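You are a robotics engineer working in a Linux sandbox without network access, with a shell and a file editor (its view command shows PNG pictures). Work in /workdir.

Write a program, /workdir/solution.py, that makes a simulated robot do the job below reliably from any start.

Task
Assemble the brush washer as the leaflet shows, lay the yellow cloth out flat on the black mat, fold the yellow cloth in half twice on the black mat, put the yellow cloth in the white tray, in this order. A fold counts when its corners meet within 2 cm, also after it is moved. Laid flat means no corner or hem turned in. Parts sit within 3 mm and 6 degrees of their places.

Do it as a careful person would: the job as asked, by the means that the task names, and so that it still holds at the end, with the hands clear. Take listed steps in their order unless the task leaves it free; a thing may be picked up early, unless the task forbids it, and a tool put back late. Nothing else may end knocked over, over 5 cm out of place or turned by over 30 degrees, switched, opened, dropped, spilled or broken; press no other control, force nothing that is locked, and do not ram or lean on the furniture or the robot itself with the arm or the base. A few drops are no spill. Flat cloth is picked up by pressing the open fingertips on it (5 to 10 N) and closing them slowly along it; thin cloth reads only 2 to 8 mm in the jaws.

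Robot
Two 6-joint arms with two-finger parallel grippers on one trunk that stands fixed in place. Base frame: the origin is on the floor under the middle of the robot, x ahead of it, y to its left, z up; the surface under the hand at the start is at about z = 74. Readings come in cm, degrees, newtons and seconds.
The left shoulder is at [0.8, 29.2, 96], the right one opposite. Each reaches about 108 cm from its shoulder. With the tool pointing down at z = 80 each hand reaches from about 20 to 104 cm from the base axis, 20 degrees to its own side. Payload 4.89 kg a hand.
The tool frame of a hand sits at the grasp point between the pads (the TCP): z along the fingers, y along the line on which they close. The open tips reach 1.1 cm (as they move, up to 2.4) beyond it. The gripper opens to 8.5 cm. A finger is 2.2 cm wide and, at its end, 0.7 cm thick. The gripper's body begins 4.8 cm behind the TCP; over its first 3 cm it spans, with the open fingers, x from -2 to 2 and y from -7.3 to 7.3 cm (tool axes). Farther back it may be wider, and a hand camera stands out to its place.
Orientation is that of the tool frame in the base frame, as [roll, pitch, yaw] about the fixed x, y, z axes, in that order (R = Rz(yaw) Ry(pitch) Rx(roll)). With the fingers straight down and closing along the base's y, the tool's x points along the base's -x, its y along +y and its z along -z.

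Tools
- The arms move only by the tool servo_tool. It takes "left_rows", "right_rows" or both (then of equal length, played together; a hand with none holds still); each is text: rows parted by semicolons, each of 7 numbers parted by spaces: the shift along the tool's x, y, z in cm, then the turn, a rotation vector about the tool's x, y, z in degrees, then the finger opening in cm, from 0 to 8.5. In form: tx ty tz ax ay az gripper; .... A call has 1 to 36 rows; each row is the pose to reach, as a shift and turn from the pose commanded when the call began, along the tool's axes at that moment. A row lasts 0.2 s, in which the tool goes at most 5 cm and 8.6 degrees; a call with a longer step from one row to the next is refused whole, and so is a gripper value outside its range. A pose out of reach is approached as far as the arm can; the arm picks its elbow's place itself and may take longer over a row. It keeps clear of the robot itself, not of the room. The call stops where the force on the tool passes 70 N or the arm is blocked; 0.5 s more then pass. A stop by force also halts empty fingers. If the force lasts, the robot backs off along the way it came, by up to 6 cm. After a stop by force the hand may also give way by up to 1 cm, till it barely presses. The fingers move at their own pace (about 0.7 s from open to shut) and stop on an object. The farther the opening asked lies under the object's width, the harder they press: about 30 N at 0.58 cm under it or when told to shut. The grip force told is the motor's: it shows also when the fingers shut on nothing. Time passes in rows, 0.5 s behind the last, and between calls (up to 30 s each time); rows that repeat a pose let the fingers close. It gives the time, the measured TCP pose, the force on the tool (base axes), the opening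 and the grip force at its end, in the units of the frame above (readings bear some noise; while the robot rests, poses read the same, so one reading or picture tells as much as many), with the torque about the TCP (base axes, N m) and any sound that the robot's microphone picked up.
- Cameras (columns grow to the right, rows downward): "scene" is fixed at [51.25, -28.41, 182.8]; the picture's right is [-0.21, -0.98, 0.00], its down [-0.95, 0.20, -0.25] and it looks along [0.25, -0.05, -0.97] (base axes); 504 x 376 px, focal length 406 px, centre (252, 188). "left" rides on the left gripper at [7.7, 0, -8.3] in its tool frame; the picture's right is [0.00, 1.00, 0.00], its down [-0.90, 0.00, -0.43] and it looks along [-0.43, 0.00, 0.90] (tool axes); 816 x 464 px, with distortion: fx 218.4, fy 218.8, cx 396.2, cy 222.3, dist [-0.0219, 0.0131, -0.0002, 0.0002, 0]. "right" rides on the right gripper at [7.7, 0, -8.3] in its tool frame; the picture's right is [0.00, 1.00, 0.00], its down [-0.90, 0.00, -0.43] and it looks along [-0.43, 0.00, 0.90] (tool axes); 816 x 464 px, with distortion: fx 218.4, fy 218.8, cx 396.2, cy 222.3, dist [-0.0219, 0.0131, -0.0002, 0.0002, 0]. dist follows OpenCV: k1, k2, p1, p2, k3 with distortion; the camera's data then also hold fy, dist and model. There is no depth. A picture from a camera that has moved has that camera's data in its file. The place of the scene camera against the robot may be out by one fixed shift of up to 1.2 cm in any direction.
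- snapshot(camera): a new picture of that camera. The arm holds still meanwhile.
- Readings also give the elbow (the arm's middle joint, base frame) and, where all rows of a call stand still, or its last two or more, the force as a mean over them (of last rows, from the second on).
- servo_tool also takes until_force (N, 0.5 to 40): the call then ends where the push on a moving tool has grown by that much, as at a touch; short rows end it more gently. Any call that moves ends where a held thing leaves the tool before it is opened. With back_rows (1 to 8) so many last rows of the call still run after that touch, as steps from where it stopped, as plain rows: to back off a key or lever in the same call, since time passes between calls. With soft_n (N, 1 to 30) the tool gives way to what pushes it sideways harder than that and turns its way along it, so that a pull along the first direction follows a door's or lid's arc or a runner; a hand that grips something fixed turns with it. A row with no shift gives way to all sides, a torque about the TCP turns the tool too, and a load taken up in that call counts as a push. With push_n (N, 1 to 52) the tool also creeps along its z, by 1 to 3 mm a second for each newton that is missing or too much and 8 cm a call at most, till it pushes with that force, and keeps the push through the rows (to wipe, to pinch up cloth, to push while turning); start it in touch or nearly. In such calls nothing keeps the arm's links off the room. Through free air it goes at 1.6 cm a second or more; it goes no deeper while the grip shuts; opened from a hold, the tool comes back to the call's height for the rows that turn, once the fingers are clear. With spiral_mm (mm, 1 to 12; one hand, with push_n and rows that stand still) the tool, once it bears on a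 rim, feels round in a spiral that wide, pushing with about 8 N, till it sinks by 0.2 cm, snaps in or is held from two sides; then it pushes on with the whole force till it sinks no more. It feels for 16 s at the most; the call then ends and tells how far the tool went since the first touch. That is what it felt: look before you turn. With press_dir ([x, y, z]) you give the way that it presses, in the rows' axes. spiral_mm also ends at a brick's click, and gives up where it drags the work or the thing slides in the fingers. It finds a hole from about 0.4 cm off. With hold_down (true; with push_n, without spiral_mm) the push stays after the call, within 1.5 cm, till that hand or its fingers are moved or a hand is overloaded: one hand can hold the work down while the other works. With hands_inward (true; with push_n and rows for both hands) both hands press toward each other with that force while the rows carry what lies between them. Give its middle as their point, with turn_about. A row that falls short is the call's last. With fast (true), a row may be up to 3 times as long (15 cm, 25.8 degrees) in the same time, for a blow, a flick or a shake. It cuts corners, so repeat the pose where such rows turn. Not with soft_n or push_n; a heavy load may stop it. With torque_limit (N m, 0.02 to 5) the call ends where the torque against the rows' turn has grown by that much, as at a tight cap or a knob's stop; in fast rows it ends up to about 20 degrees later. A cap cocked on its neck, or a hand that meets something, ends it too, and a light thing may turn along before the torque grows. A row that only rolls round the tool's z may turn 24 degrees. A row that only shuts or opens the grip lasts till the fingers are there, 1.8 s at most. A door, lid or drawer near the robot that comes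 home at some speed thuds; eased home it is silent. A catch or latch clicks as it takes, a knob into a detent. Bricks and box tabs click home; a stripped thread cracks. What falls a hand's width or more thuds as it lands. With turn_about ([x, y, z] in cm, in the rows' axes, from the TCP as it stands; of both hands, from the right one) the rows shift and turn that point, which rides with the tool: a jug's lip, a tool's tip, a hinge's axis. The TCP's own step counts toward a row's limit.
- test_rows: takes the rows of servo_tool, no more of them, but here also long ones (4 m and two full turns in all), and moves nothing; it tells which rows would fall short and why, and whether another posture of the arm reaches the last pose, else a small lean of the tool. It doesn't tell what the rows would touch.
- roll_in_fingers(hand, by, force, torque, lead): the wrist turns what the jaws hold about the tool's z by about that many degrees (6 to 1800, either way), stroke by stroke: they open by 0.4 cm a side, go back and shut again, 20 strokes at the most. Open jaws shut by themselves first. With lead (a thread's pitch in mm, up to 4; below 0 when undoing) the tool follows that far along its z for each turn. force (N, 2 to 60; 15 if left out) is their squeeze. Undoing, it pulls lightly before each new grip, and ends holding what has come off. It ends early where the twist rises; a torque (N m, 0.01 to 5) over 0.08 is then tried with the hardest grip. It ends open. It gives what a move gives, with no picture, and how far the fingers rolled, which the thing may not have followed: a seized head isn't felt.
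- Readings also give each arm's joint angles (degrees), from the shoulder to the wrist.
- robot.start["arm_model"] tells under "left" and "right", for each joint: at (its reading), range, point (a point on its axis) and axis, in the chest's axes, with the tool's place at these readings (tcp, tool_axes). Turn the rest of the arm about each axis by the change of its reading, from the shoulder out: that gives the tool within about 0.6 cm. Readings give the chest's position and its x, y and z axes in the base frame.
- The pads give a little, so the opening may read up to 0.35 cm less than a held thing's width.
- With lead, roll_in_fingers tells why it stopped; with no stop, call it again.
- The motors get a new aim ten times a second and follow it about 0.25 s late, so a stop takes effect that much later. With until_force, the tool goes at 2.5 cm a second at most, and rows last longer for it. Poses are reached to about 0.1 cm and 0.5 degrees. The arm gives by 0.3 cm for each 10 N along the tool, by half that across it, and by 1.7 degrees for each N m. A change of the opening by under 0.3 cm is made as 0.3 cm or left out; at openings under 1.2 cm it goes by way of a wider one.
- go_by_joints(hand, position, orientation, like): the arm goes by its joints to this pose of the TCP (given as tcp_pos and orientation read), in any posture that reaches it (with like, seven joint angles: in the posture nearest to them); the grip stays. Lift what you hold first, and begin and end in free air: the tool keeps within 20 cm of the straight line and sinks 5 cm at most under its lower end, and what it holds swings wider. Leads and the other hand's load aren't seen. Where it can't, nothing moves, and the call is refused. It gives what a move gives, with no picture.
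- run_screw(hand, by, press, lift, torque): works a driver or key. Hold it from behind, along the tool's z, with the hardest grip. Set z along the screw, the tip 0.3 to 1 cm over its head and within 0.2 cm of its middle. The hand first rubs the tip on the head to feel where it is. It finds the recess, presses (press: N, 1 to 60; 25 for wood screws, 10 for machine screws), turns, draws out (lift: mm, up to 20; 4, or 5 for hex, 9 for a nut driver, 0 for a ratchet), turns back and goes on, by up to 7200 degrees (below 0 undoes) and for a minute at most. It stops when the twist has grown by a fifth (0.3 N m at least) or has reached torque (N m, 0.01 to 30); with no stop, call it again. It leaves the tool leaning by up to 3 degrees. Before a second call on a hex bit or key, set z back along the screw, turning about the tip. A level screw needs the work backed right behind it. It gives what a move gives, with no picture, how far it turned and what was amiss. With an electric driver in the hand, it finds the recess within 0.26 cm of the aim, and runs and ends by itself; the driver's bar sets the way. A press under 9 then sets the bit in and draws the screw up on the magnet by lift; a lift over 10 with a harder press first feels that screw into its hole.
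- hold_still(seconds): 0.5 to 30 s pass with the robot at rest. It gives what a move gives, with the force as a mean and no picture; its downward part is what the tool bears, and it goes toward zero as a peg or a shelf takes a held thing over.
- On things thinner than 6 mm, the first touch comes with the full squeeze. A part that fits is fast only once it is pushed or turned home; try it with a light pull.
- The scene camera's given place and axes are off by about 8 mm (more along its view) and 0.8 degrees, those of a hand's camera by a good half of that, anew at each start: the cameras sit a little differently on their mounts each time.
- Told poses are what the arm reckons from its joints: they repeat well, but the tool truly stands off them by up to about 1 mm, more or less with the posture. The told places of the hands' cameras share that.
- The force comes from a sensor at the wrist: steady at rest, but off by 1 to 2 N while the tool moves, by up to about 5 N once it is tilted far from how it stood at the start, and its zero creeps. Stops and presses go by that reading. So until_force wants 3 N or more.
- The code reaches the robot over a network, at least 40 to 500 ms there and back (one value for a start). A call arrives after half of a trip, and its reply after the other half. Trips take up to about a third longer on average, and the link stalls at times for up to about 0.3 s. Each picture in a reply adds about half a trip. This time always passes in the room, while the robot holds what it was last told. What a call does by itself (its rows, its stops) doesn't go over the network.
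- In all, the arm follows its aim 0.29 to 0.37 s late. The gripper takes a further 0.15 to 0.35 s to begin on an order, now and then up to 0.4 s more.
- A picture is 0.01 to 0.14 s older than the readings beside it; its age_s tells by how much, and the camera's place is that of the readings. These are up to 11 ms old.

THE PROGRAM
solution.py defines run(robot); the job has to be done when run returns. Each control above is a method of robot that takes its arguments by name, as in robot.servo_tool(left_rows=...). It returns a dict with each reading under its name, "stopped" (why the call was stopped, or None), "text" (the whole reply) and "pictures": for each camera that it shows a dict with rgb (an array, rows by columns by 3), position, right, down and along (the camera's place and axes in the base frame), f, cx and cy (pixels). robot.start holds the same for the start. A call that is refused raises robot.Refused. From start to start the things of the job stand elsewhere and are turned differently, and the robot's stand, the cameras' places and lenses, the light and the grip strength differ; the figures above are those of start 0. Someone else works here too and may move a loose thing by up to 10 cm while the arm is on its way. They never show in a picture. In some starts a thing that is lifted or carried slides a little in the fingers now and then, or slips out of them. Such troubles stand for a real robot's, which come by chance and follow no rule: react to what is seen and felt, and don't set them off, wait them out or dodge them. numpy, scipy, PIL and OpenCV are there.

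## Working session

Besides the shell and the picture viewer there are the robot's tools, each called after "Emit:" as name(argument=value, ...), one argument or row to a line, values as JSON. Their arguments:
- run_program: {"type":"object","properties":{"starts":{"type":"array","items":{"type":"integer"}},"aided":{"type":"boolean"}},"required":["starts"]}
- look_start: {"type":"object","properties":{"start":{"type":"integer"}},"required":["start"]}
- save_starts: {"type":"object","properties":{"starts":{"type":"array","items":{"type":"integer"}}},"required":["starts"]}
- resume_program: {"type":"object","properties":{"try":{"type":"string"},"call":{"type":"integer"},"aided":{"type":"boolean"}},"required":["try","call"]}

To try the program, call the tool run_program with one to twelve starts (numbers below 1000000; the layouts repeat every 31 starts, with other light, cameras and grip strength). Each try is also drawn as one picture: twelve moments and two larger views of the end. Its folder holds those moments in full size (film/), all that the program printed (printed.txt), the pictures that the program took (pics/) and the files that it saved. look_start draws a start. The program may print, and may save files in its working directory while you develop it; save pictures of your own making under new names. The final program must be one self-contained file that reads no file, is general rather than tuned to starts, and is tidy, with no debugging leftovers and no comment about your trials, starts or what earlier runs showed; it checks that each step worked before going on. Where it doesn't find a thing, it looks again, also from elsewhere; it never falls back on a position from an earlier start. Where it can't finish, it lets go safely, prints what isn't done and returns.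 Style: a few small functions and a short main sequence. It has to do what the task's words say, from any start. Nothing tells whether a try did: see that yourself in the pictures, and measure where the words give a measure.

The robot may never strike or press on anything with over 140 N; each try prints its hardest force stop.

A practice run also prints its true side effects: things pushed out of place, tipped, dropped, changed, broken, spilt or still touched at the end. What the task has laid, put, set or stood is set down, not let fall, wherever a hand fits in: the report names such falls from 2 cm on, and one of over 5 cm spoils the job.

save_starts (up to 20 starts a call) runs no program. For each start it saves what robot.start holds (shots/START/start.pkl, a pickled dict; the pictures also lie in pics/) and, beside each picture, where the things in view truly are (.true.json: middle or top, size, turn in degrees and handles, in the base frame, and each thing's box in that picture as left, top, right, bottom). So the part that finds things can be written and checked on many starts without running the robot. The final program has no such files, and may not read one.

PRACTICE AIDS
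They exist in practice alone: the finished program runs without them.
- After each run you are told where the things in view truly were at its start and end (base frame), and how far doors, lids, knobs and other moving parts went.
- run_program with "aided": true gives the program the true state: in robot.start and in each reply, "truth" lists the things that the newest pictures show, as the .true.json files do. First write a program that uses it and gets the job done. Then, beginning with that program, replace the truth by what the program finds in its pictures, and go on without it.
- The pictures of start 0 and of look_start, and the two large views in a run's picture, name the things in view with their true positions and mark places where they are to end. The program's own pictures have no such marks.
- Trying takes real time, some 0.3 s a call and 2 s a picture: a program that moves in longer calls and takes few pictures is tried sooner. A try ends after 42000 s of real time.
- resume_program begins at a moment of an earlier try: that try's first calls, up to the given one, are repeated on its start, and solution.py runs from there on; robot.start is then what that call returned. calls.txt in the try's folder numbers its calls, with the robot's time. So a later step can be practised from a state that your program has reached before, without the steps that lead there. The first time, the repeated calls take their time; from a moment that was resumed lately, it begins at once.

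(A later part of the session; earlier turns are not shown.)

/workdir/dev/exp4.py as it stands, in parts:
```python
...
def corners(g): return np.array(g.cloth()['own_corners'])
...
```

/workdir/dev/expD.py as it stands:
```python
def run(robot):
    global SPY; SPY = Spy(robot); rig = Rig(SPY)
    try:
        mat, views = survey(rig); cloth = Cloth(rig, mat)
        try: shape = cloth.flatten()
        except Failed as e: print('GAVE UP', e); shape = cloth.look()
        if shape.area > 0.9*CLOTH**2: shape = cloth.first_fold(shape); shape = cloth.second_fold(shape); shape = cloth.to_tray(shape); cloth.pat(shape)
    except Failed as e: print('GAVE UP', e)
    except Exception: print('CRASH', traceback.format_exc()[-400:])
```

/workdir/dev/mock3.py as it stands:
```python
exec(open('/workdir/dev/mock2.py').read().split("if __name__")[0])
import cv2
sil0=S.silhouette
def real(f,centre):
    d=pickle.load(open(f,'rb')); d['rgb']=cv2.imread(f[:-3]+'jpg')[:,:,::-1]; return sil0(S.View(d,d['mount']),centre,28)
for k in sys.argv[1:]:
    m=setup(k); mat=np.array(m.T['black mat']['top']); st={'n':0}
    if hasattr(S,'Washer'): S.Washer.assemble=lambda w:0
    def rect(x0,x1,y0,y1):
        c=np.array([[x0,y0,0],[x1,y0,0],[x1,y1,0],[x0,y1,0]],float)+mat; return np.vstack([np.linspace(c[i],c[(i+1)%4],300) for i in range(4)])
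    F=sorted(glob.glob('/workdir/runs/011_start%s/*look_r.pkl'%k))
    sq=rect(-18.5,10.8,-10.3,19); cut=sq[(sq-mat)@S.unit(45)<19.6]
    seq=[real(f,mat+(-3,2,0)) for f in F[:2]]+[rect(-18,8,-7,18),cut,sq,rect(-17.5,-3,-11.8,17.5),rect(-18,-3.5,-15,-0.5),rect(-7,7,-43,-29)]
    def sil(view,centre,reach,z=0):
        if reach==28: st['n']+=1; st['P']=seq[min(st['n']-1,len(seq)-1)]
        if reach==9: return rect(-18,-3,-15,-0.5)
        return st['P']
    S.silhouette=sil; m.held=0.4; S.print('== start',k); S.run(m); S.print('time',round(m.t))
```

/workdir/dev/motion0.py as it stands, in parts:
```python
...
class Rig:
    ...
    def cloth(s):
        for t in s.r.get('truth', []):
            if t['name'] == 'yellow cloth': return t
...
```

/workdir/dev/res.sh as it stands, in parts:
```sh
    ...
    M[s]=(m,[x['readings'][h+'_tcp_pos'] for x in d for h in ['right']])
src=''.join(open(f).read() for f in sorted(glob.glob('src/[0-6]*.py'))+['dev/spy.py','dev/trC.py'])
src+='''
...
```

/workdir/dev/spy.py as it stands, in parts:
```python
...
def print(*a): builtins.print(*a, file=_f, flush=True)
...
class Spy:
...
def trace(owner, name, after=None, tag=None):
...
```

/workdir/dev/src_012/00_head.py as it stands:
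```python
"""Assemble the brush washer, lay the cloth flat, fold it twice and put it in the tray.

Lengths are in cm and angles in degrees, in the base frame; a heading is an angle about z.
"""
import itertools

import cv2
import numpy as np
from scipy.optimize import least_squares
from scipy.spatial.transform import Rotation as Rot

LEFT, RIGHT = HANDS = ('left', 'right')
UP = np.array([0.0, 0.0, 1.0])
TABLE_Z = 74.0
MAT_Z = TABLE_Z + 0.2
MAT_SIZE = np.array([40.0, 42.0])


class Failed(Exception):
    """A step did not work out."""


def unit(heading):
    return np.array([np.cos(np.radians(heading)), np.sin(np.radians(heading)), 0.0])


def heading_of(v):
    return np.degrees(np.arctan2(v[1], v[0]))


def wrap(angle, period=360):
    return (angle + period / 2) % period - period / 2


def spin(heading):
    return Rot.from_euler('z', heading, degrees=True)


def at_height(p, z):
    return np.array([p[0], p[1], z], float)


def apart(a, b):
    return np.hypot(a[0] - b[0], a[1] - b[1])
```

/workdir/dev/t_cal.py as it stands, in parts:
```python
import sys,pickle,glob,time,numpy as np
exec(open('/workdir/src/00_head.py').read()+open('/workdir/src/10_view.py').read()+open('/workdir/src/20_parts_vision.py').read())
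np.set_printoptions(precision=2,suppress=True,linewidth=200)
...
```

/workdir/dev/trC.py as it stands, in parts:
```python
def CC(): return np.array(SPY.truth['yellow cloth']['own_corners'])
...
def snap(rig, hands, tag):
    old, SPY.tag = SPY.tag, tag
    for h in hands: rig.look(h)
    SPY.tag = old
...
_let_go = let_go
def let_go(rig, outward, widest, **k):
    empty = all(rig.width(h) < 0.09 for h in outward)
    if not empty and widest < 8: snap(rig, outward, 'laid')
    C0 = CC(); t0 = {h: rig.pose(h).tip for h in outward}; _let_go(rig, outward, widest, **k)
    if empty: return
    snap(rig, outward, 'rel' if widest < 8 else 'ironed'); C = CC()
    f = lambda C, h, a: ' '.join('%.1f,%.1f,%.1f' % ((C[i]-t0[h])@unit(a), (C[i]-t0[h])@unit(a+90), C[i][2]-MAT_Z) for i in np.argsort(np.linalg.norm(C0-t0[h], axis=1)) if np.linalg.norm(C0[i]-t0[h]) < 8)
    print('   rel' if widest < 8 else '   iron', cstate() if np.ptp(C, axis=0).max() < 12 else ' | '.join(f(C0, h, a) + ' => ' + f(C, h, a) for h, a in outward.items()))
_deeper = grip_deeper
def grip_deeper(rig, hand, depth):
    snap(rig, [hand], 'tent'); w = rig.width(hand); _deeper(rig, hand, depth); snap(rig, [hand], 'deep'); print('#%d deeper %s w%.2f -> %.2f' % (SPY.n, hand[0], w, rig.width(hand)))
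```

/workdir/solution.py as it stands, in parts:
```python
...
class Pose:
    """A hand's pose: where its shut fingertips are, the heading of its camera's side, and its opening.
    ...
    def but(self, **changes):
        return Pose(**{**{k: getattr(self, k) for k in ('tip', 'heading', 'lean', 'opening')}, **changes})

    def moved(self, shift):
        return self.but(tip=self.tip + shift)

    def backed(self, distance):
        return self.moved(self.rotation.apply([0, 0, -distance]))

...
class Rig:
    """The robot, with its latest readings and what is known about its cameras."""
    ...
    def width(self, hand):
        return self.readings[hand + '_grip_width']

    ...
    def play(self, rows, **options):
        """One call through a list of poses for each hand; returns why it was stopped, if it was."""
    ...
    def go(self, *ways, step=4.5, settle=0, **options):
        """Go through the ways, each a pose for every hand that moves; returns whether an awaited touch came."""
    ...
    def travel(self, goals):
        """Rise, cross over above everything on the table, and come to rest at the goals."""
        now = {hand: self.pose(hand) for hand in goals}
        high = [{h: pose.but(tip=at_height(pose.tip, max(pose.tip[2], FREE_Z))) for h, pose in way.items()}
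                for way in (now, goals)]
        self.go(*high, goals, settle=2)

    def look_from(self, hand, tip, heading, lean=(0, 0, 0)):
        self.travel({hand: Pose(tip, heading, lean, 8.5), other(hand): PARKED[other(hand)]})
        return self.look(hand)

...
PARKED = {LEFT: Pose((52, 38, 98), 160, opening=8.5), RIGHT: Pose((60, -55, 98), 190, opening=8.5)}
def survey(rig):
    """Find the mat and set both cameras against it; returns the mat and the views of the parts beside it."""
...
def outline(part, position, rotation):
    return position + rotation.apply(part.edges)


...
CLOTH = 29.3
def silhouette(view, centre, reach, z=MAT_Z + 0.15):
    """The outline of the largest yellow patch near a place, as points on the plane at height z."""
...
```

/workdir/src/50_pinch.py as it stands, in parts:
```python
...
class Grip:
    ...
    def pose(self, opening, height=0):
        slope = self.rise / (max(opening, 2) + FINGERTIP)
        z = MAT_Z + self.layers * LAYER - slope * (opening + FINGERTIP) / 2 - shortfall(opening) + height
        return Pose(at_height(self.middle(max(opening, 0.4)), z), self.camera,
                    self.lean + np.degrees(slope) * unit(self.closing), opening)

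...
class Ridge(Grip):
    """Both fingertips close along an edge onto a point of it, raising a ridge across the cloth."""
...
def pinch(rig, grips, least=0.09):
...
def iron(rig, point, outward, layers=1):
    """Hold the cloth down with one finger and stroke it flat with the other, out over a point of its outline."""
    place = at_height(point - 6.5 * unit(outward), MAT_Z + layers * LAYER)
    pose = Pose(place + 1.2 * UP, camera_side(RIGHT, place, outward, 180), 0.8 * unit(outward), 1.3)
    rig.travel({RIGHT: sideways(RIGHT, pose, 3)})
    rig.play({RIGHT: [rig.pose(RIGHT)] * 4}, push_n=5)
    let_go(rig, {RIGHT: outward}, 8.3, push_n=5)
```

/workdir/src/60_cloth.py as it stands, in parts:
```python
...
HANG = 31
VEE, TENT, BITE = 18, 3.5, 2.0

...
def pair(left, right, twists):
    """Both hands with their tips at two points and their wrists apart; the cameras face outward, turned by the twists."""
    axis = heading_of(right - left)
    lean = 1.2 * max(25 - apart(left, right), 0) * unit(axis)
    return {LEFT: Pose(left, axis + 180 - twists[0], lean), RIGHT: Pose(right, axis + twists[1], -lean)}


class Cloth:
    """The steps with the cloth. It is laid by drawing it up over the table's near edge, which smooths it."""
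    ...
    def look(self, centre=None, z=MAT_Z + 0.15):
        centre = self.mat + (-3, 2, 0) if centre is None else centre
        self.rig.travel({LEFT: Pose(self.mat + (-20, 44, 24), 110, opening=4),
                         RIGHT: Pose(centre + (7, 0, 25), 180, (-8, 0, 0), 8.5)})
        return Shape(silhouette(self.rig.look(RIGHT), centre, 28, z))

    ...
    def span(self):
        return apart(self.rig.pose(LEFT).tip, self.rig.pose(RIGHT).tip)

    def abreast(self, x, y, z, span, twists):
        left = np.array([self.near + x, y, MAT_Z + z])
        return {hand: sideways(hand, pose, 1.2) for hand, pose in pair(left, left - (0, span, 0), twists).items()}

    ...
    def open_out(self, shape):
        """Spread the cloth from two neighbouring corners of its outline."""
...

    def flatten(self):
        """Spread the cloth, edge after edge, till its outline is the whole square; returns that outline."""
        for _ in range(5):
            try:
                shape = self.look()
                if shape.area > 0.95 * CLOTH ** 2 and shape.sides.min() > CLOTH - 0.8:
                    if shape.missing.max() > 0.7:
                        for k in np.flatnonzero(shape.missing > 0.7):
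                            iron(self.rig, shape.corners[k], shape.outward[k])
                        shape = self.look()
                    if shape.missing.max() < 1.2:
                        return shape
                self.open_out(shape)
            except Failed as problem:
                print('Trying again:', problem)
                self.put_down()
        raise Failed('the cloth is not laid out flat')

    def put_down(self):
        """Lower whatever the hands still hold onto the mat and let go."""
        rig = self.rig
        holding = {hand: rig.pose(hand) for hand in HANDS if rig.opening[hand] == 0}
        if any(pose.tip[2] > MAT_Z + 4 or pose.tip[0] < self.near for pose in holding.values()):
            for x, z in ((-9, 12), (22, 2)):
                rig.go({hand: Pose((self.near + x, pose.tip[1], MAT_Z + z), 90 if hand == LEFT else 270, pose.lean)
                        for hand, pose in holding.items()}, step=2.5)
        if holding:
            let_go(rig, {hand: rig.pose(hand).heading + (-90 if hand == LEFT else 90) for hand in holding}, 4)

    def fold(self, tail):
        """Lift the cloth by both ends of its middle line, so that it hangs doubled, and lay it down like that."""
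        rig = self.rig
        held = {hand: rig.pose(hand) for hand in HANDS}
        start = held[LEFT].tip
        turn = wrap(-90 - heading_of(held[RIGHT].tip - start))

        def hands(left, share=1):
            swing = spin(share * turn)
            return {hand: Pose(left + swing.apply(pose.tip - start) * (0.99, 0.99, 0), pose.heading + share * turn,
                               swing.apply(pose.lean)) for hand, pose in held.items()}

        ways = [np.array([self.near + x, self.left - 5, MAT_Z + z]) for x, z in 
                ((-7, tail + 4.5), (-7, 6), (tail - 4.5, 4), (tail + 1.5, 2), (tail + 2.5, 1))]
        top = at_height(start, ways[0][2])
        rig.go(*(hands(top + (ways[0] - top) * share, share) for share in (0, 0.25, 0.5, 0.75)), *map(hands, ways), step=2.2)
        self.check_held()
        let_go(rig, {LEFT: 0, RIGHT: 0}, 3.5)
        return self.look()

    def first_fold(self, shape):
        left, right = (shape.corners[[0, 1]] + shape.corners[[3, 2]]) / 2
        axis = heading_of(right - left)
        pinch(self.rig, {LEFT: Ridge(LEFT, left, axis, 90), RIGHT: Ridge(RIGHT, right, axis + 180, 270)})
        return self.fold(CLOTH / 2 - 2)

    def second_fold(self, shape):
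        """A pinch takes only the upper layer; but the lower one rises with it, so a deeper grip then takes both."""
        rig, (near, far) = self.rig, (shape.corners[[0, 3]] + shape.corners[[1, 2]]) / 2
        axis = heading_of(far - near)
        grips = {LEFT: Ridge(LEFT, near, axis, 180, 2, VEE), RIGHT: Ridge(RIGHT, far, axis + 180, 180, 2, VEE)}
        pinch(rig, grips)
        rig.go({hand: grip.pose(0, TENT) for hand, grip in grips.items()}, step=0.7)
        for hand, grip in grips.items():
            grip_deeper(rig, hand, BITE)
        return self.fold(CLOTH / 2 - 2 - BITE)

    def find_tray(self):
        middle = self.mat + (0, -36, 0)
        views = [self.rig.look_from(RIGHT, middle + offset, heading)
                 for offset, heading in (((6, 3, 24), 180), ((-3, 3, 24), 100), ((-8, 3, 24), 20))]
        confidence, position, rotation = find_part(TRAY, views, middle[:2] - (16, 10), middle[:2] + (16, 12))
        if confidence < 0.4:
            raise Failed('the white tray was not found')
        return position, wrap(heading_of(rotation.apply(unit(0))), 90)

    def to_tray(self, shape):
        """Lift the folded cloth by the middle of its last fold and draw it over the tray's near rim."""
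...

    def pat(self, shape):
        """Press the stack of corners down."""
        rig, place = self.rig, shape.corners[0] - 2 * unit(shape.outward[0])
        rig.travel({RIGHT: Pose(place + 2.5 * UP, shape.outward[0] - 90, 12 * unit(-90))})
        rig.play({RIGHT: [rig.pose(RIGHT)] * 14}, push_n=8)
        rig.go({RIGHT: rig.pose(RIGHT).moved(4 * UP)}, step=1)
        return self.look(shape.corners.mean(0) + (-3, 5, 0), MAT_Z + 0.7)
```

View /workdir/viz/a.png

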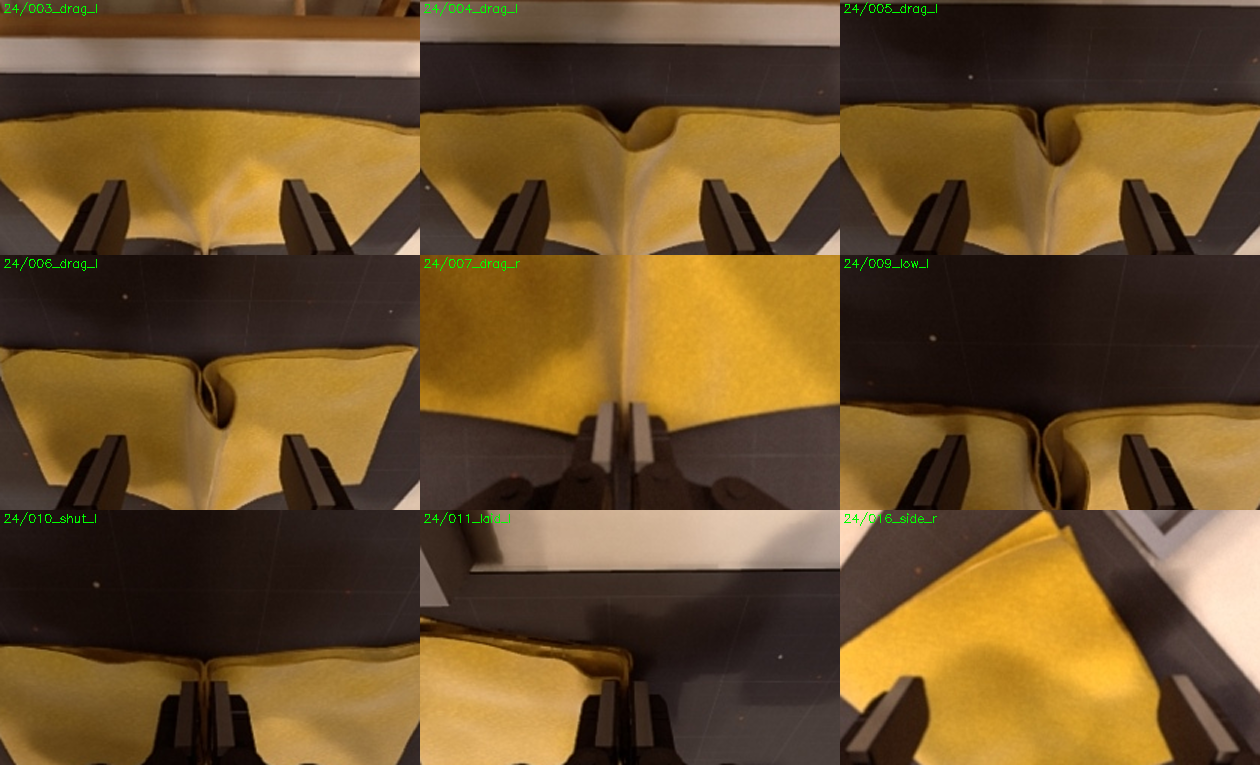

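```bash
cd /workdir; python3 - <<'E'
p=open('src/60_cloth.py').read()
p=p.replace("VEE, TENT, BITE = 18, 3.5, 2.0","VEE, DRAW = 18, 4.5")
p=p.replace("def fold(self, tail):","def fold(self, y):").replace('''        ways = [np.array([self.near + x, self.left - 5, MAT_Z + z]) for x, z in 
                ((-7, tail + 4.5), (-7, 6), (tail - 4.5, 4), (tail + 1.5, 2), (tail + 2.5, 1))]''','''        ways = [np.array([self.near + x, y, MAT_Z + z]) for x, z in ((-7, 17), (-7, 6), (8, 4), (14, 2), (15, 1))]''')
p=p.replace("self.fold(CLOTH / 2 - 2)","self.fold(self.left - 4)")
a=p.index("    def second_fold"); b=p.index("    def find_tray")
p=p[:a]+'''    def second_fold(self, shape):
        """Draw the strip by the middle of its fold till both layers rise in a ridge; the other hand takes that."""
        rig, (near, far) = self.rig, (shape.corners[[0, 3]] + shape.corners[[1, 2]]) / 2
        axis = heading_of(far - near)
        fold = Ridge(RIGHT, far, axis + 180, 180, 2, VEE)
        pinch(rig, {RIGHT: fold})
        rig.go({RIGHT: fold.pose(0, 2.5).moved(2 * unit(axis))}, {RIGHT: fold.pose(0, 3).moved(DRAW * unit(axis))}, step=0.7)
        hem = Ridge(LEFT, fold.point + (DRAW - CLOTH / 2) * unit(axis), axis, 180, 2, VEE)
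        rig.travel({LEFT: hem.pose(6).backed(6)})
        offsets = silhouette(rig.look(LEFT), hem.point, 9) - hem.point
        along, across = offsets @ unit(axis), offsets @ unit(axis + 90)
        hem.point += np.median([0, *along[(abs(along) < 3) & (abs(abs(across) - 5.5) < 1)]]) * unit(axis)
        rig.go({LEFT: hem.pose(6, 0.6)}, step=1)
        rig.play({LEFT: [hem.pose(opening, 0.6) for opening in (*np.linspace(5.3, 1.2, 7), 0, 0, 0)]})
        return self.fold(self.left - 7)

'''+p[b:]
p=p.replace("place = self.rig, shape.corners[0] - 2 * unit(shape.outward[0])","place = self.rig, shape.tips[0] - 1.2 * unit(shape.outward[0])")
p=p.replace('''Pose(place + 2.5 * UP, shape.outward[0] - 90, 12 * unit(-90))})''','''Pose(place + 2.5 * UP, shape.outward[0] - 90, PAT * unit(-90))})''').replace("def pat(self, shape):","def pat(self, shape, PAT=12):")
a=p.index("    def flatten"); b=p.index("    def put_down")
p=p[:a]+'''    def flatten(self):
        """Spread the cloth, edge after edge, till its outline is the whole square; returns that outline."""
        ironed = False
        for _ in range(9):
            try:
                shape = self.look()
                whole = shape.area > 0.95 * CLOTH ** 2 and shape.sides.min() > CLOTH - 0.8
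                if whole and shape.missing.max() < (1.2 if ironed else 0.7):
                    return shape
                ironed = whole and not ironed
                if ironed:
                    for k in np.flatnonzero(shape.missing > 0.7):
                        iron(self.rig, shape.corners[k], shape.outward[k])
                else:
                    self.open_out(shape)
            except Failed as problem:
                print('Trying again:', problem)
                self.put_down()
        raise Failed('the cloth is not laid out flat')

'''+p[b:]
a=p.index("    def put_down"); b=p.index("    def fold(")
p=p[:a]+'''    def put_down(self):
        """Draw whatever the hands still hold onto the mat and let go."""
        rig = self.rig
        shut = [hand for hand in HANDS if rig.opening[hand] == 0]
        holding = {hand: rig.pose(hand) for hand in shut if rig.width(hand) > 0.09}
        for hand in set(shut) - set(holding):
            rig.travel({hand: PARKED[hand]})
        if any(pose.tip[2] > MAT_Z + 4 or pose.tip[0] < self.near for pose in holding.values()):
            alone = len(holding) == 1
            for x, z in ((-7, HANG + 8 * alone), (-7, 8), (27 + 5 * alone, 3), (28 + 5 * alone, 1)):
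                ways = self.abreast(x, self.left - 5 - 9 * alone, z, 0.1 if alone else self.span(), (0, 0))
                with contextlib.suppress(Failed):
                    rig.go({hand: ways[hand].but(lean=(0, 0, 0)) if alone else ways[hand] for hand in holding}, step=2.5)
        if holding:
            let_go(rig, dict.fromkeys(holding, 0), 4)

'''+p[b:]
open('src/60_cloth.py','w').write(p)
p=open('src/50_pinch.py').read()
a=p.index("def grip_deeper"); b=p.index("def let_go"); open('src/50_pinch.py','w').write(p[:a]+p[b:])
p=open('src/00_head.py').read(); open('src/00_head.py','w').write(p.replace("import itertools","import contextlib\nimport itertools"))
t=open('dev/trC.py').read(); t=t[:t.index('_deeper = ')]+'''_fold = Cloth.fold
def fold(c, y):
    if c.span() < 18: snap(c.rig, [LEFT], 'ridge'); print('#%d ridge w%.2f slack %.1f' % (SPY.n, c.rig.width(LEFT), CLOTH - np.ptp(CC()[:, 1])))
    return _fold(c, y)
Cloth.fold = fold
trace(Cloth, 'second_fold', None, 'f2')
'''
open('dev/trC.py','w').write(t)
E
cat dev/ids.txt > dev/expD.py; cat >> dev/expD.py <<'E'
STARTS = [2, 3, 4, 6, 10, 13, 14, 20, 21, 24, 25, 30]
def side(cloth, shape):
    SPY.tag = 'side'; cloth.rig.look_from(RIGHT, at_height(shape.corners[0] + (4, -5, 0), MAT_Z + 4), 135)
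def run(robot):
    global SPY, DRAW; SPY = Spy(robot); rig = Rig(SPY); k = STARTS.index(sid(robot)); DRAW = (3.5, 5)[k % 2]; print('DRAW', DRAW)
    try:
        mat, views = survey(rig); cloth = Cloth(rig, mat)
        try: shape = cloth.flatten()
        except Failed as e: print('GAVE UP', e); shape = cloth.look()
        if shape.area > 0.9*CLOTH**2:
            shape = cloth.first_fold(shape); shape = cloth.second_fold(shape); side(cloth, shape)
            if k % 3: print('pat'); shape = cloth.pat(shape, 0)
            shape = cloth.to_tray(shape); cloth.pat(shape)
    except Failed as e: print('GAVE UP', e)
    except Exception: print('CRASH', traceback.format_exc()[-400:])
E
cat src/[0-6]*.py dev/spy.py dev/trC.py dev/expD.py > solution.py; sed -i 's/rect(-18,-3.5,-15,-0.5),rect(-7,7,-43,-29)\]/rect(-18,-3.5,0,14.5),rect(-18,-3.5,0,14.5),rect(-7,7,-43,-29)]/; s/if reach==9: return rect(-18,-3,-15,-0.5)/if reach==9: return rect(-14,1,-9,14)/' dev/mock3.py; python3 dev/mock3.py 14 24 3 2>&1 | tail -5; grep '!!\|Trying\|CRASH\|GAVE\|time\|==' /tmp/mock/log.txt
```

```text
== start 14
time 336
== start 24
time 319
== start 3
time 351
```

```bash
cd /workdir; python3 - <<'E'
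p=open('src/60_cloth.py').read()
a=p.index("            alone = len(holding) == 1"); b=p.index("        if holding:\n")
p=p[:a]+'''            span = self.span() if len(holding) == 2 else 25
            y = self.left - (-8 if LEFT not in holding else 5 if RIGHT in holding else 12)
            for x, z in ((-7, HANG), (-7, 8), (27, 3), (28, 1)):
                left = np.array([self.near + x, y, MAT_Z + z])
                way = pair(left, left - (0, span, 0), (0, 0))
                with contextlib.suppress(Failed):
                    rig.go({hand: way[hand] for hand in holding}, step=2.5)
'''+p[b:]
open('src/60_cloth.py','w').write(p)
E
cat src/[0-6]*.py dev/spy.py dev/trC.py dev/expD.py > solution.py; python3 dev/mock3.py 14 2>&1 | tail -5; grep '!!\|Trying\|CRASH\|GAVE\|time\|==' /tmp/mock/log.txt
```

```text
== start 14
time 336
```

Emit:
run_program(
  starts=[2,3,4,6,10,13,14,20,21,24,25,30],
  aided=true,
)

```text
start 2: the program ran to its end; ended at 411 s after 185 calls; force stops 0; side effects: none; picture: runs/016_start2/film.png
truly, at the start (base frame, cm): brush washer base middle [77.4, -1.0, 75.1], turned 80.0 degrees; rinsing tank middle [97.3, 5.1, 76.2], turned -111.0 degrees; scrubbing plate middle [90.2, -3.6, 76.9], turned -139.0 degrees; notched brush rest middle [63.1, 2.0, 76.0], turned 159.0 degrees; yellow cloth middle [76.8, -36.0, 76.1], its own corners [[78.8, -34.5, 74.3], [85.7, -38.9, 74.3], [68.5, -42.4, 74.3], [68.2, -25.2, 74.4]], 28% lying open; black mat top [78.8, -32.7, 74.2], turned -90.0 degrees; white tray top [81.1, -69.1, 74.4], turned -96.0 degrees
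truly, at the end (base frame, cm): brush washer base middle [77.4, -1.0, 75.1], turned 80.0 degrees; rinsing tank middle [97.3, 5.1, 76.2], turned -111.0 degrees; scrubbing plate middle [90.2, -3.6, 76.9], turned -139.0 degrees; notched brush rest middle [63.1, 2.0, 76.0], turned 159.0 degrees; yellow cloth middle [76.5, -69.9, 75.7], its own corners [[64.1, -70.4, 74.4], [79.8, -64.4, 74.5], [72.0, -65.0, 75.3], [65.3, -71.3, 75.3]], 28% lying open; black mat top [78.8, -32.7, 74.2], turned -90.0 degrees; white tray top [81.1, -69.1, 74.4], turned -96.0 degrees; white tray middle [81.1, -69.1, 75.0], turned -96.0 degrees

start 3: the program ran to its end; ended at 317 s after 160 calls; force stops 0; side effects: none; picture: runs/016_start3/film.png
truly, at the start (base frame, cm): brush washer base middle [79.3, -4.2, 75.1], turned 172.0 degrees; rinsing tank middle [77.7, 6.8, 76.2], turned 46.0 degrees; scrubbing plate middle [96.3, -2.1, 76.9], turned -111.0 degrees; notched brush rest middle [63.7, -6.1, 76.0], turned 18.0 degrees; yellow cloth middle [75.8, -39.8, 75.8], its own corners [[77.2, -36.4, 74.3], [82.3, -41.8, 74.3], [69.0, -48.9, 74.3], [64.2, -30.6, 74.3]], 29% lying open; black mat top [78.8, -32.7, 74.2], turned -90.0 degrees; white tray top [77.0, -70.5, 74.4], turned -90.0 degrees
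truly, at the end (base frame, cm): brush washer base middle [79.3, -4.2, 75.1], turned 172.0 degrees; rinsing tank middle [77.7, 6.8, 76.2], turned 46.0 degrees; scrubbing plate middle [96.3, -2.1, 76.9], turned -111.0 degrees; notched brush rest middle [63.7, -6.1, 76.0], turned 18.0 degrees; yellow cloth middle [75.5, -71.8, 74.9], its own corners [[68.1, -66.4, 74.8], [68.8, -66.4, 76.1], [67.0, -65.8, 74.5], [67.2, -66.9, 74.6]], 27% lying open; black mat top [78.8, -32.7, 74.2], turned -90.0 degrees; white tray top [77.0, -70.5, 74.4], turned -90.0 degrees; white tray middle [77.0, -70.5, 75.0], turned -90.0 degrees

start 4: the program ran to its end; ended at 360 s after 163 calls; force stops 0; side effects: none; picture: runs/016_start4/film.png
truly, at the start (base frame, cm): brush washer base middle [95.9, -5.4, 75.1], turned 36.0 degrees; rinsing tank middle [74.0, -1.4, 76.2], turned 67.0 degrees; scrubbing plate middle [89.9, 7.4, 76.9], turned -108.0 degrees; notched brush rest middle [61.6, 4.5, 76.0], turned 134.0 degrees; yellow cloth middle [77.4, -35.5, 75.9], its own corners [[77.7, -32.4, 74.3], [82.9, -37.8, 74.3], [68.5, -41.6, 74.3], [68.2, -24.4, 74.4]], 31% lying open; black mat top [78.8, -32.7, 74.2], turned -90.0 degrees; white tray top [81.1, -68.4, 74.4], turned -83.0 degrees; sepia wash bottle cap middle [76.2, 82.3, 82.2], turned -89.0 degrees; grey paint bottle cap middle [74.1, 85.5, 84.5], turned -84.0 degrees; sepia wash bottle middle [76.2, 82.3, 79.4], turned -89.0 degrees; thin dark resin sliver middle [65.3, 86.7, 76.1], turned -60.0 degrees; grey paint bottle middle [74.1, 85.5, 80.5], turned -84.0 degrees; green paintbrush middle [58.5, 89.8, 76.3], turned -62.0 degrees; black paint bottle cap middle [71.5, 91.9, 82.3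], turned 94.0 degrees; black paint bottle middle [71.5, 91.9, 79.4], turned 94.0 degrees; yellow flat paintbrush middle [76.7, 87.1, 76.5], turned 156.0 degrees
truly, at the end (base frame, cm): brush washer base middle [95.9, -5.4, 75.1], turned 36.0 degrees; rinsing tank middle [74.0, -1.4, 76.2], turned 67.0 degrees; scrubbing plate middle [89.9, 7.4, 76.9], turned -108.0 degrees; notched brush rest middle [61.6, 4.5, 76.0], turned 134.0 degrees; yellow cloth middle [76.0, -70.1, 75.7], its own corners [[73.2, -62.9, 75.1], [71.1, -65.9, 76.0], [64.3, -72.1, 74.1], [65.5, -73.9, 74.1]], 29% lying open; black mat top [78.8, -32.7, 74.2], turned -90.0 degrees; white tray top [81.1, -68.4, 74.4], turned -83.0 degrees; white tray middle [81.1, -68.4, 75.0], turned -83.0 degrees

start 6: the program ran to its end; ended at 334 s after 148 calls; force stops 0; side effects: none; picture: runs/016_start6/film.png
truly, at the start (base frame, cm): brush washer base middle [78.7, 4.7, 75.1], turned 57.0 degrees; rinsing tank middle [72.9, -10.4, 76.3], turned -130.0 degrees; scrubbing plate middle [65.7, 0.1, 76.9], turned -42.0 degrees; notched brush rest middle [94.6, -1.1, 76.0], turned 25.0 degrees; yellow cloth middle [75.8, -28.9, 76.0], its own corners [[78.2, -25.5, 74.3], [81.0, -32.3, 74.3], [66.4, -36.9, 74.3], [67.7, -15.9, 74.5]], 36% lying open; black mat top [78.8, -32.7, 74.2], turned -90.0 degrees; white tray top [78.5, -69.9, 74.4], turned -84.0 degrees; white tray middle [78.5, -69.9, 75.0], turned -84.0 degrees
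truly, at the end (base frame, cm): brush washer base middle [78.7, 4.7, 75.1], turned 57.0 degrees; rinsing tank middle [72.9, -10.4, 76.3], turned -129.0 degrees; scrubbing plate middle [65.7, 0.1, 76.9], turned -42.0 degrees; notched brush rest middle [94.6, -1.1, 76.0], turned 25.0 degrees; yellow cloth middle [73.7, -70.5, 76.0], its own corners [[70.5, -68.4, 74.5], [68.6, -68.0, 77.3], [62.1, -70.3, 74.1], [63.6, -71.0, 74.1]], 25% lying open; black mat top [78.8, -32.7, 74.2], turned -90.0 degrees; white tray top [78.5, -69.9, 74.4], turned -84.0 degrees; white tray middle [78.5, -69.9, 75.0], turned -84.0 degrees

start 10: the program ran to its end; ended at 353 s after 167 calls; force stops 0; side effects: none; picture: runs/016_start10/film.png
truly, at the start (base frame, cm): brush washer base middle [65.8, -6.0, 75.1], turned 90.0 degrees; rinsing tank middle [83.0, -2.3, 76.2], turned -106.0 degrees; scrubbing plate middle [95.2, 4.9, 76.9], turned -68.0 degrees; notched brush rest middle [75.8, 8.2, 76.0], turned 83.0 degrees; yellow cloth middle [77.4, -27.8, 76.1], its own corners [[77.7, -25.7, 74.3], [85.7, -29.8, 74.3], [71.3, -37.2, 74.3], [67.0, -18.4, 74.3]], 31% lying open; black mat top [78.8, -32.7, 74.2], turned -90.0 degrees; white tray top [82.2, -67.7, 74.4], turned -87.0 degrees; white tray middle [82.2, -67.7, 75.0], turned -87.0 degrees
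truly, at the end (base frame, cm): brush washer base middle [65.8, -6.0, 75.1], turned 90.0 degrees; rinsing tank middle [83.0, -2.3, 76.2], turned -106.0 degrees; scrubbing plate middle [95.2, 4.9, 76.9], turned -68.0 degrees; notched brush rest middle [75.8, 8.2, 76.0], turned 83.0 degrees; yellow cloth middle [83.1, -68.3, 75.0], its own corners [[74.3, -63.1, 74.5], [75.9, -63.6, 75.6], [74.1, -64.2, 75.4], [74.9, -64.7, 74.8]], 26% lying open; black mat top [78.8, -32.7, 74.2], turned -90.0 degrees; white tray top [82.2, -67.7, 74.4], turned -87.0 degrees; white tray middle [82.2, -67.7, 75.0], turned -87.0 degrees

start 13: the program ran to its end; ended at 375 s after 185 calls; force stops 0; side effects: none; picture: runs/016_start13/film.png
truly, at the start (base frame, cm): brush washer base middle [71.6, 2.9, 75.1], turned 167.0 degrees; rinsing tank middle [95.8, 2.1, 76.2], turned -77.0 degrees; scrubbing plate middle [79.7, -6.2, 76.9], turned -69.0 degrees; notched brush rest middle [83.2, 1.7, 76.0], turned -48.0 degrees; yellow cloth middle [77.7, -30.5, 75.8], its own corners [[77.1, -28.9, 74.3], [84.1, -30.0, 74.3], [72.6, -41.5, 74.3], [65.3, -22.8, 74.3]], 33% lying open; black mat top [78.8, -32.7, 74.2], turned -90.0 degrees; white tray top [73.1, -67.8, 74.4], turned -82.0 degrees; white tray middle [73.1, -67.8, 75.0], turned -82.0 degrees
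truly, at the end (base frame, cm): brush washer base middle [71.6, 2.9, 75.1], turned 167.0 degrees; rinsing tank middle [95.8, 2.1, 76.2], turned -77.0 degrees; scrubbing plate middle [79.7, -6.2, 76.9], turned -69.0 degrees; notched brush rest middle [83.2, 1.7, 76.0], turned -48.0 degrees; yellow cloth middle [74.3, -68.6, 75.2], its own corners [[67.9, -61.3, 74.5], [69.2, -61.3, 75.6], [62.8, -66.7, 74.5], [66.8, -63.8, 74.7]], 29% lying open; black mat top [78.8, -32.7, 74.2], turned -90.0 degrees; white tray top [73.2, -67.8, 74.4], turned -82.0 degrees; white tray middle [73.2, -67.8, 75.0], turned -82.0 degrees

start 14: the program ran to its end; ended at 307 s after 195 calls; force stops 0; side effects: none; picture: runs/016_start14/film.png
truly, at the start (base frame, cm): brush washer base middle [65.7, -6.8, 75.1], turned 150.0 degrees; rinsing tank middle [89.3, -8.2, 76.2], turned -153.0 degrees; scrubbing plate middle [80.8, -13.7, 76.9], turned 180.0 degrees; notched brush rest middle [91.4, 0.2, 76.0], turned 134.0 degrees; yellow cloth middle [81.9, -36.6, 75.6], its own corners [[83.5, -34.8, 74.3], [87.0, -41.1, 74.3], [71.2, -40.3, 74.3], [75.9, -23.7, 74.4]], 29% lying open; black mat top [78.8, -37.7, 74.2], turned -90.0 degrees; white tray top [72.1, -73.2, 74.4], turned -90.0 degrees
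truly, at the end (base frame, cm): brush washer base middle [65.7, -6.8, 75.1], turned 150.0 degrees; rinsing tank middle [89.3, -8.2, 76.2], turned -153.0 degrees; scrubbing plate middle [80.8, -13.7, 76.9], turned 180.0 degrees; notched brush rest middle [91.4, 0.2, 76.0], turned 134.0 degrees; yellow cloth middle [78.0, -33.8, 74.4], its own corners [[62.7, -20.2, 74.3], [64.9, -48.3, 75.3], [88.0, -44.1, 75.5], [86.8, -20.8, 74.4]], 87% lying open; black mat top [78.8, -37.7, 74.2], turned -90.0 degrees; white tray top [72.1, -73.2, 74.4], turned -90.0 degrees; brush washer leaflet middle [113.3, -19.4, 87.3], turned -94.0 degrees

start 20: the program ran to its end; ended at 336 s after 165 calls; force stops 0; side effects: none; picture: runs/016_start20/film.png
truly, at the start (base frame, cm): brush washer base middle [66.7, -9.2, 75.2], turned -75.0 degrees; rinsing tank middle [65.3, 4.6, 76.2], turned -132.0 degrees; scrubbing plate middle [94.7, -1.1, 76.9], turned 76.0 degrees; notched brush rest middle [85.7, 4.9, 76.0], turned 149.0 degrees; yellow cloth middle [82.8, -37.5, 76.3], its own corners [[82.5, -33.9, 74.3], [89.5, -36.7, 74.3], [77.6, -48.2, 74.3], [70.1, -30.7, 74.5]], 31% lying open; black mat top [78.8, -32.7, 74.2], turned -90.0 degrees; white tray top [80.7, -66.8, 74.4], turned -92.0 degrees
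truly, at the end (base frame, cm): brush washer base middle [66.7, -9.2, 75.2], turned -75.0 degrees; rinsing tank middle [65.3, 4.6, 76.2], turned -132.0 degrees; scrubbing plate middle [94.7, -1.1, 76.9], turned 76.0 degrees; notched brush rest middle [85.7, 4.9, 76.0], turned 149.0 degrees; yellow cloth middle [75.5, -66.7, 75.5], its own corners [[70.7, -60.2, 74.9], [71.6, -61.2, 76.0], [63.5, -67.7, 74.2], [64.0, -68.6, 74.1]], 30% lying open; black mat top [78.8, -32.7, 74.2], turned -90.0 degrees; white tray top [80.7, -66.8, 74.4], turned -92.0 degrees; white tray middle [80.7, -66.8, 75.0], turned -92.0 degrees

start 21: the program ran to its end; ended at 374 s after 166 calls; force stops 0; side effects: none; picture: runs/016_start21/film.png
truly, at the start (base frame, cm): brush washer base middle [81.4, -2.9, 75.1], turned -48.0 degrees; rinsing tank middle [76.4, 10.6, 76.2], turned -136.0 degrees; scrubbing plate middle [96.4, 3.6, 76.9], turned 142.0 degrees; notched brush rest middle [67.8, 6.1, 76.0], turned 63.0 degrees; yellow cloth middle [80.6, -29.9, 75.9], its own corners [[80.0, -26.3, 74.3], [86.4, -29.6, 74.3], [75.0, -39.9, 74.3], [67.1, -23.5, 74.3]], 33% lying open; black mat top [78.8, -32.7, 74.2], turned -90.0 degrees; white tray top [79.6, -68.9, 74.4], turned -76.0 degrees; white tray middle [79.6, -68.9, 75.0], turned -76.0 degrees
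truly, at the end (base frame, cm): brush washer base middle [81.4, -2.9, 75.1], turned -48.0 degrees; rinsing tank middle [76.4, 10.6, 76.2], turned -136.0 degrees; scrubbing plate middle [96.4, 3.6, 76.9], turned 142.0 degrees; notched brush rest middle [67.8, 6.1, 76.0], turned 63.0 degrees; yellow cloth middle [78.7, -71.1, 74.8], its own corners [[69.7, -67.5, 74.5], [71.1, -68.4, 76.2], [68.9, -69.3, 75.3], [69.3, -68.7, 74.5]], 27% lying open; black mat top [78.8, -32.7, 74.2], turned -90.0 degrees; white tray top [79.6, -68.9, 74.4], turned -76.0 degrees; white tray middle [79.6, -68.9, 75.0], turned -76.0 degrees

start 24: the program ran to its end; ended at 314 s after 172 calls; force stops 0; side effects: none; picture: runs/016_start24/film.png
truly, at the start (base frame, cm): brush washer base middle [62.8, -8.1, 75.1], turned -179.0 degrees; rinsing tank middle [79.1, -2.5, 76.2], turned -82.0 degrees; scrubbing plate middle [69.9, 11.1, 76.9], turned 108.0 degrees; notched brush rest middle [69.4, 0.4, 76.0], turned 97.0 degrees; yellow cloth middle [79.3, -35.6, 76.0], its own corners [[78.9, -32.8, 74.6], [84.4, -36.6, 74.3], [73.1, -44.7, 74.3], [66.3, -28.5, 74.4]], 33% lying open; black mat top [78.8, -32.7, 74.2], turned -90.0 degrees; white tray top [81.8, -70.2, 74.4], turned -83.0 degrees; white tray middle [81.8, -70.2, 75.0], turned -83.0 degrees
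truly, at the end (base frame, cm): brush washer base middle [62.8, -8.1, 75.1], turned -179.0 degrees; rinsing tank middle [79.1, -2.5, 76.2], turned -82.0 degrees; scrubbing plate middle [69.9, 11.1, 76.9], turned 108.0 degrees; notched brush rest middle [69.4, 0.4, 76.0], turned 97.0 degrees; yellow cloth middle [81.6, -71.8, 74.8], its own corners [[72.7, -67.0, 74.5], [74.6, -66.4, 76.0], [72.8, -67.8, 75.0], [73.9, -68.3, 75.2]], 27% lying open; black mat top [78.8, -32.7, 74.2], turned -90.0 degrees; white tray top [81.8, -70.2, 74.4], turned -83.0 degrees; white tray middle [81.8, -70.2, 75.0], turned -83.0 degrees

start 25: the program ran to its end; ended at 446 s after 219 calls; force stops 0; side effects: none; picture: runs/016_start25/film.png
truly, at the start (base frame, cm): brush washer base middle [92.8, 1.1, 75.1], turned -14.0 degrees; rinsing tank middle [79.9, -7.9, 76.2], turned -124.0 degrees; scrubbing plate middle [76.5, 3.7, 76.9], turned 176.0 degrees; notched brush rest middle [63.2, 10.2, 76.0], turned -126.0 degrees; yellow cloth middle [80.5, -28.7, 76.0], its own corners [[79.8, -28.2, 74.3], [86.4, -30.3, 74.3], [75.7, -38.8, 74.3], [67.7, -22.2, 74.4]], 31% lying open; black mat top [78.8, -32.7, 74.2], turned -90.0 degrees; white tray top [79.3, -70.5, 74.4], turned -93.0 degrees
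truly, at the end (base frame, cm): brush washer base middle [92.8, 1.1, 75.1], turned -14.0 degrees; rinsing tank middle [73.3, -6.3, 76.2], turned -125.0 degrees; scrubbing plate middle [76.5, 3.7, 76.9], turned 176.0 degrees; notched brush rest middle [63.2, 10.2, 76.0], turned -126.0 degrees; yellow cloth middle [74.5, -70.1, 75.6], its own corners [[63.4, -67.4, 74.1], [64.2, -68.5, 74.1], [70.5, -62.3, 75.8], [70.2, -66.5, 76.5]], 29% lying open; black mat top [78.8, -32.7, 74.2], turned -90.0 degrees; white tray top [79.3, -70.5, 74.4], turned -93.0 degrees; white tray middle [79.3, -70.5, 75.0], turned -93.0 degrees

start 30: the program ran to its end; ended at 317 s after 203 calls; force stops 0; side effects: none; picture: runs/016_start30/film.png
truly, at the start (base frame, cm): brush washer base middle [78.3, -6.8, 75.1], turned -92.0 degrees; rinsing tank middle [98.0, 2.1, 76.2], turned 46.0 degrees; scrubbing plate middle [76.1, 4.2, 76.9], turned -57.0 degrees; notched brush rest middle [90.2, -10.4, 76.0], turned 21.0 degrees; yellow cloth middle [82.6, -39.1, 76.1], its own corners [[84.7, -37.3, 74.3], [88.0, -43.2, 74.3], [73.0, -41.4, 74.3], [73.9, -27.8, 74.4]], 26% lying open; black mat top [78.8, -37.7, 74.2], turned -90.0 degrees; white tray top [77.1, -74.4, 74.4], turned -104.0 degrees
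truly, at the end (base frame, cm): brush washer base middle [78.3, -6.8, 75.1], turned -92.0 degrees; rinsing tank middle [98.0, 2.1, 76.2], turned 46.0 degrees; scrubbing plate middle [76.1, 4.2, 76.9], turned -57.0 degrees; notched brush rest middle [90.2, -10.4, 76.0], turned 21.0 degrees; yellow cloth middle [79.3, -36.0, 74.6], its own corners [[90.8, -22.1, 75.4], [64.5, -25.1, 75.4], [71.1, -52.8, 74.7], [89.7, -45.0, 75.4]], 76% lying open; black mat top [78.8, -37.7, 74.2], turned -90.0 degrees; white tray top [77.1, -74.4, 74.4], turned -104.0 degrees; brush washer leaflet middle [114.8, -13.3, 87.3], turned -90.0 degrees
```

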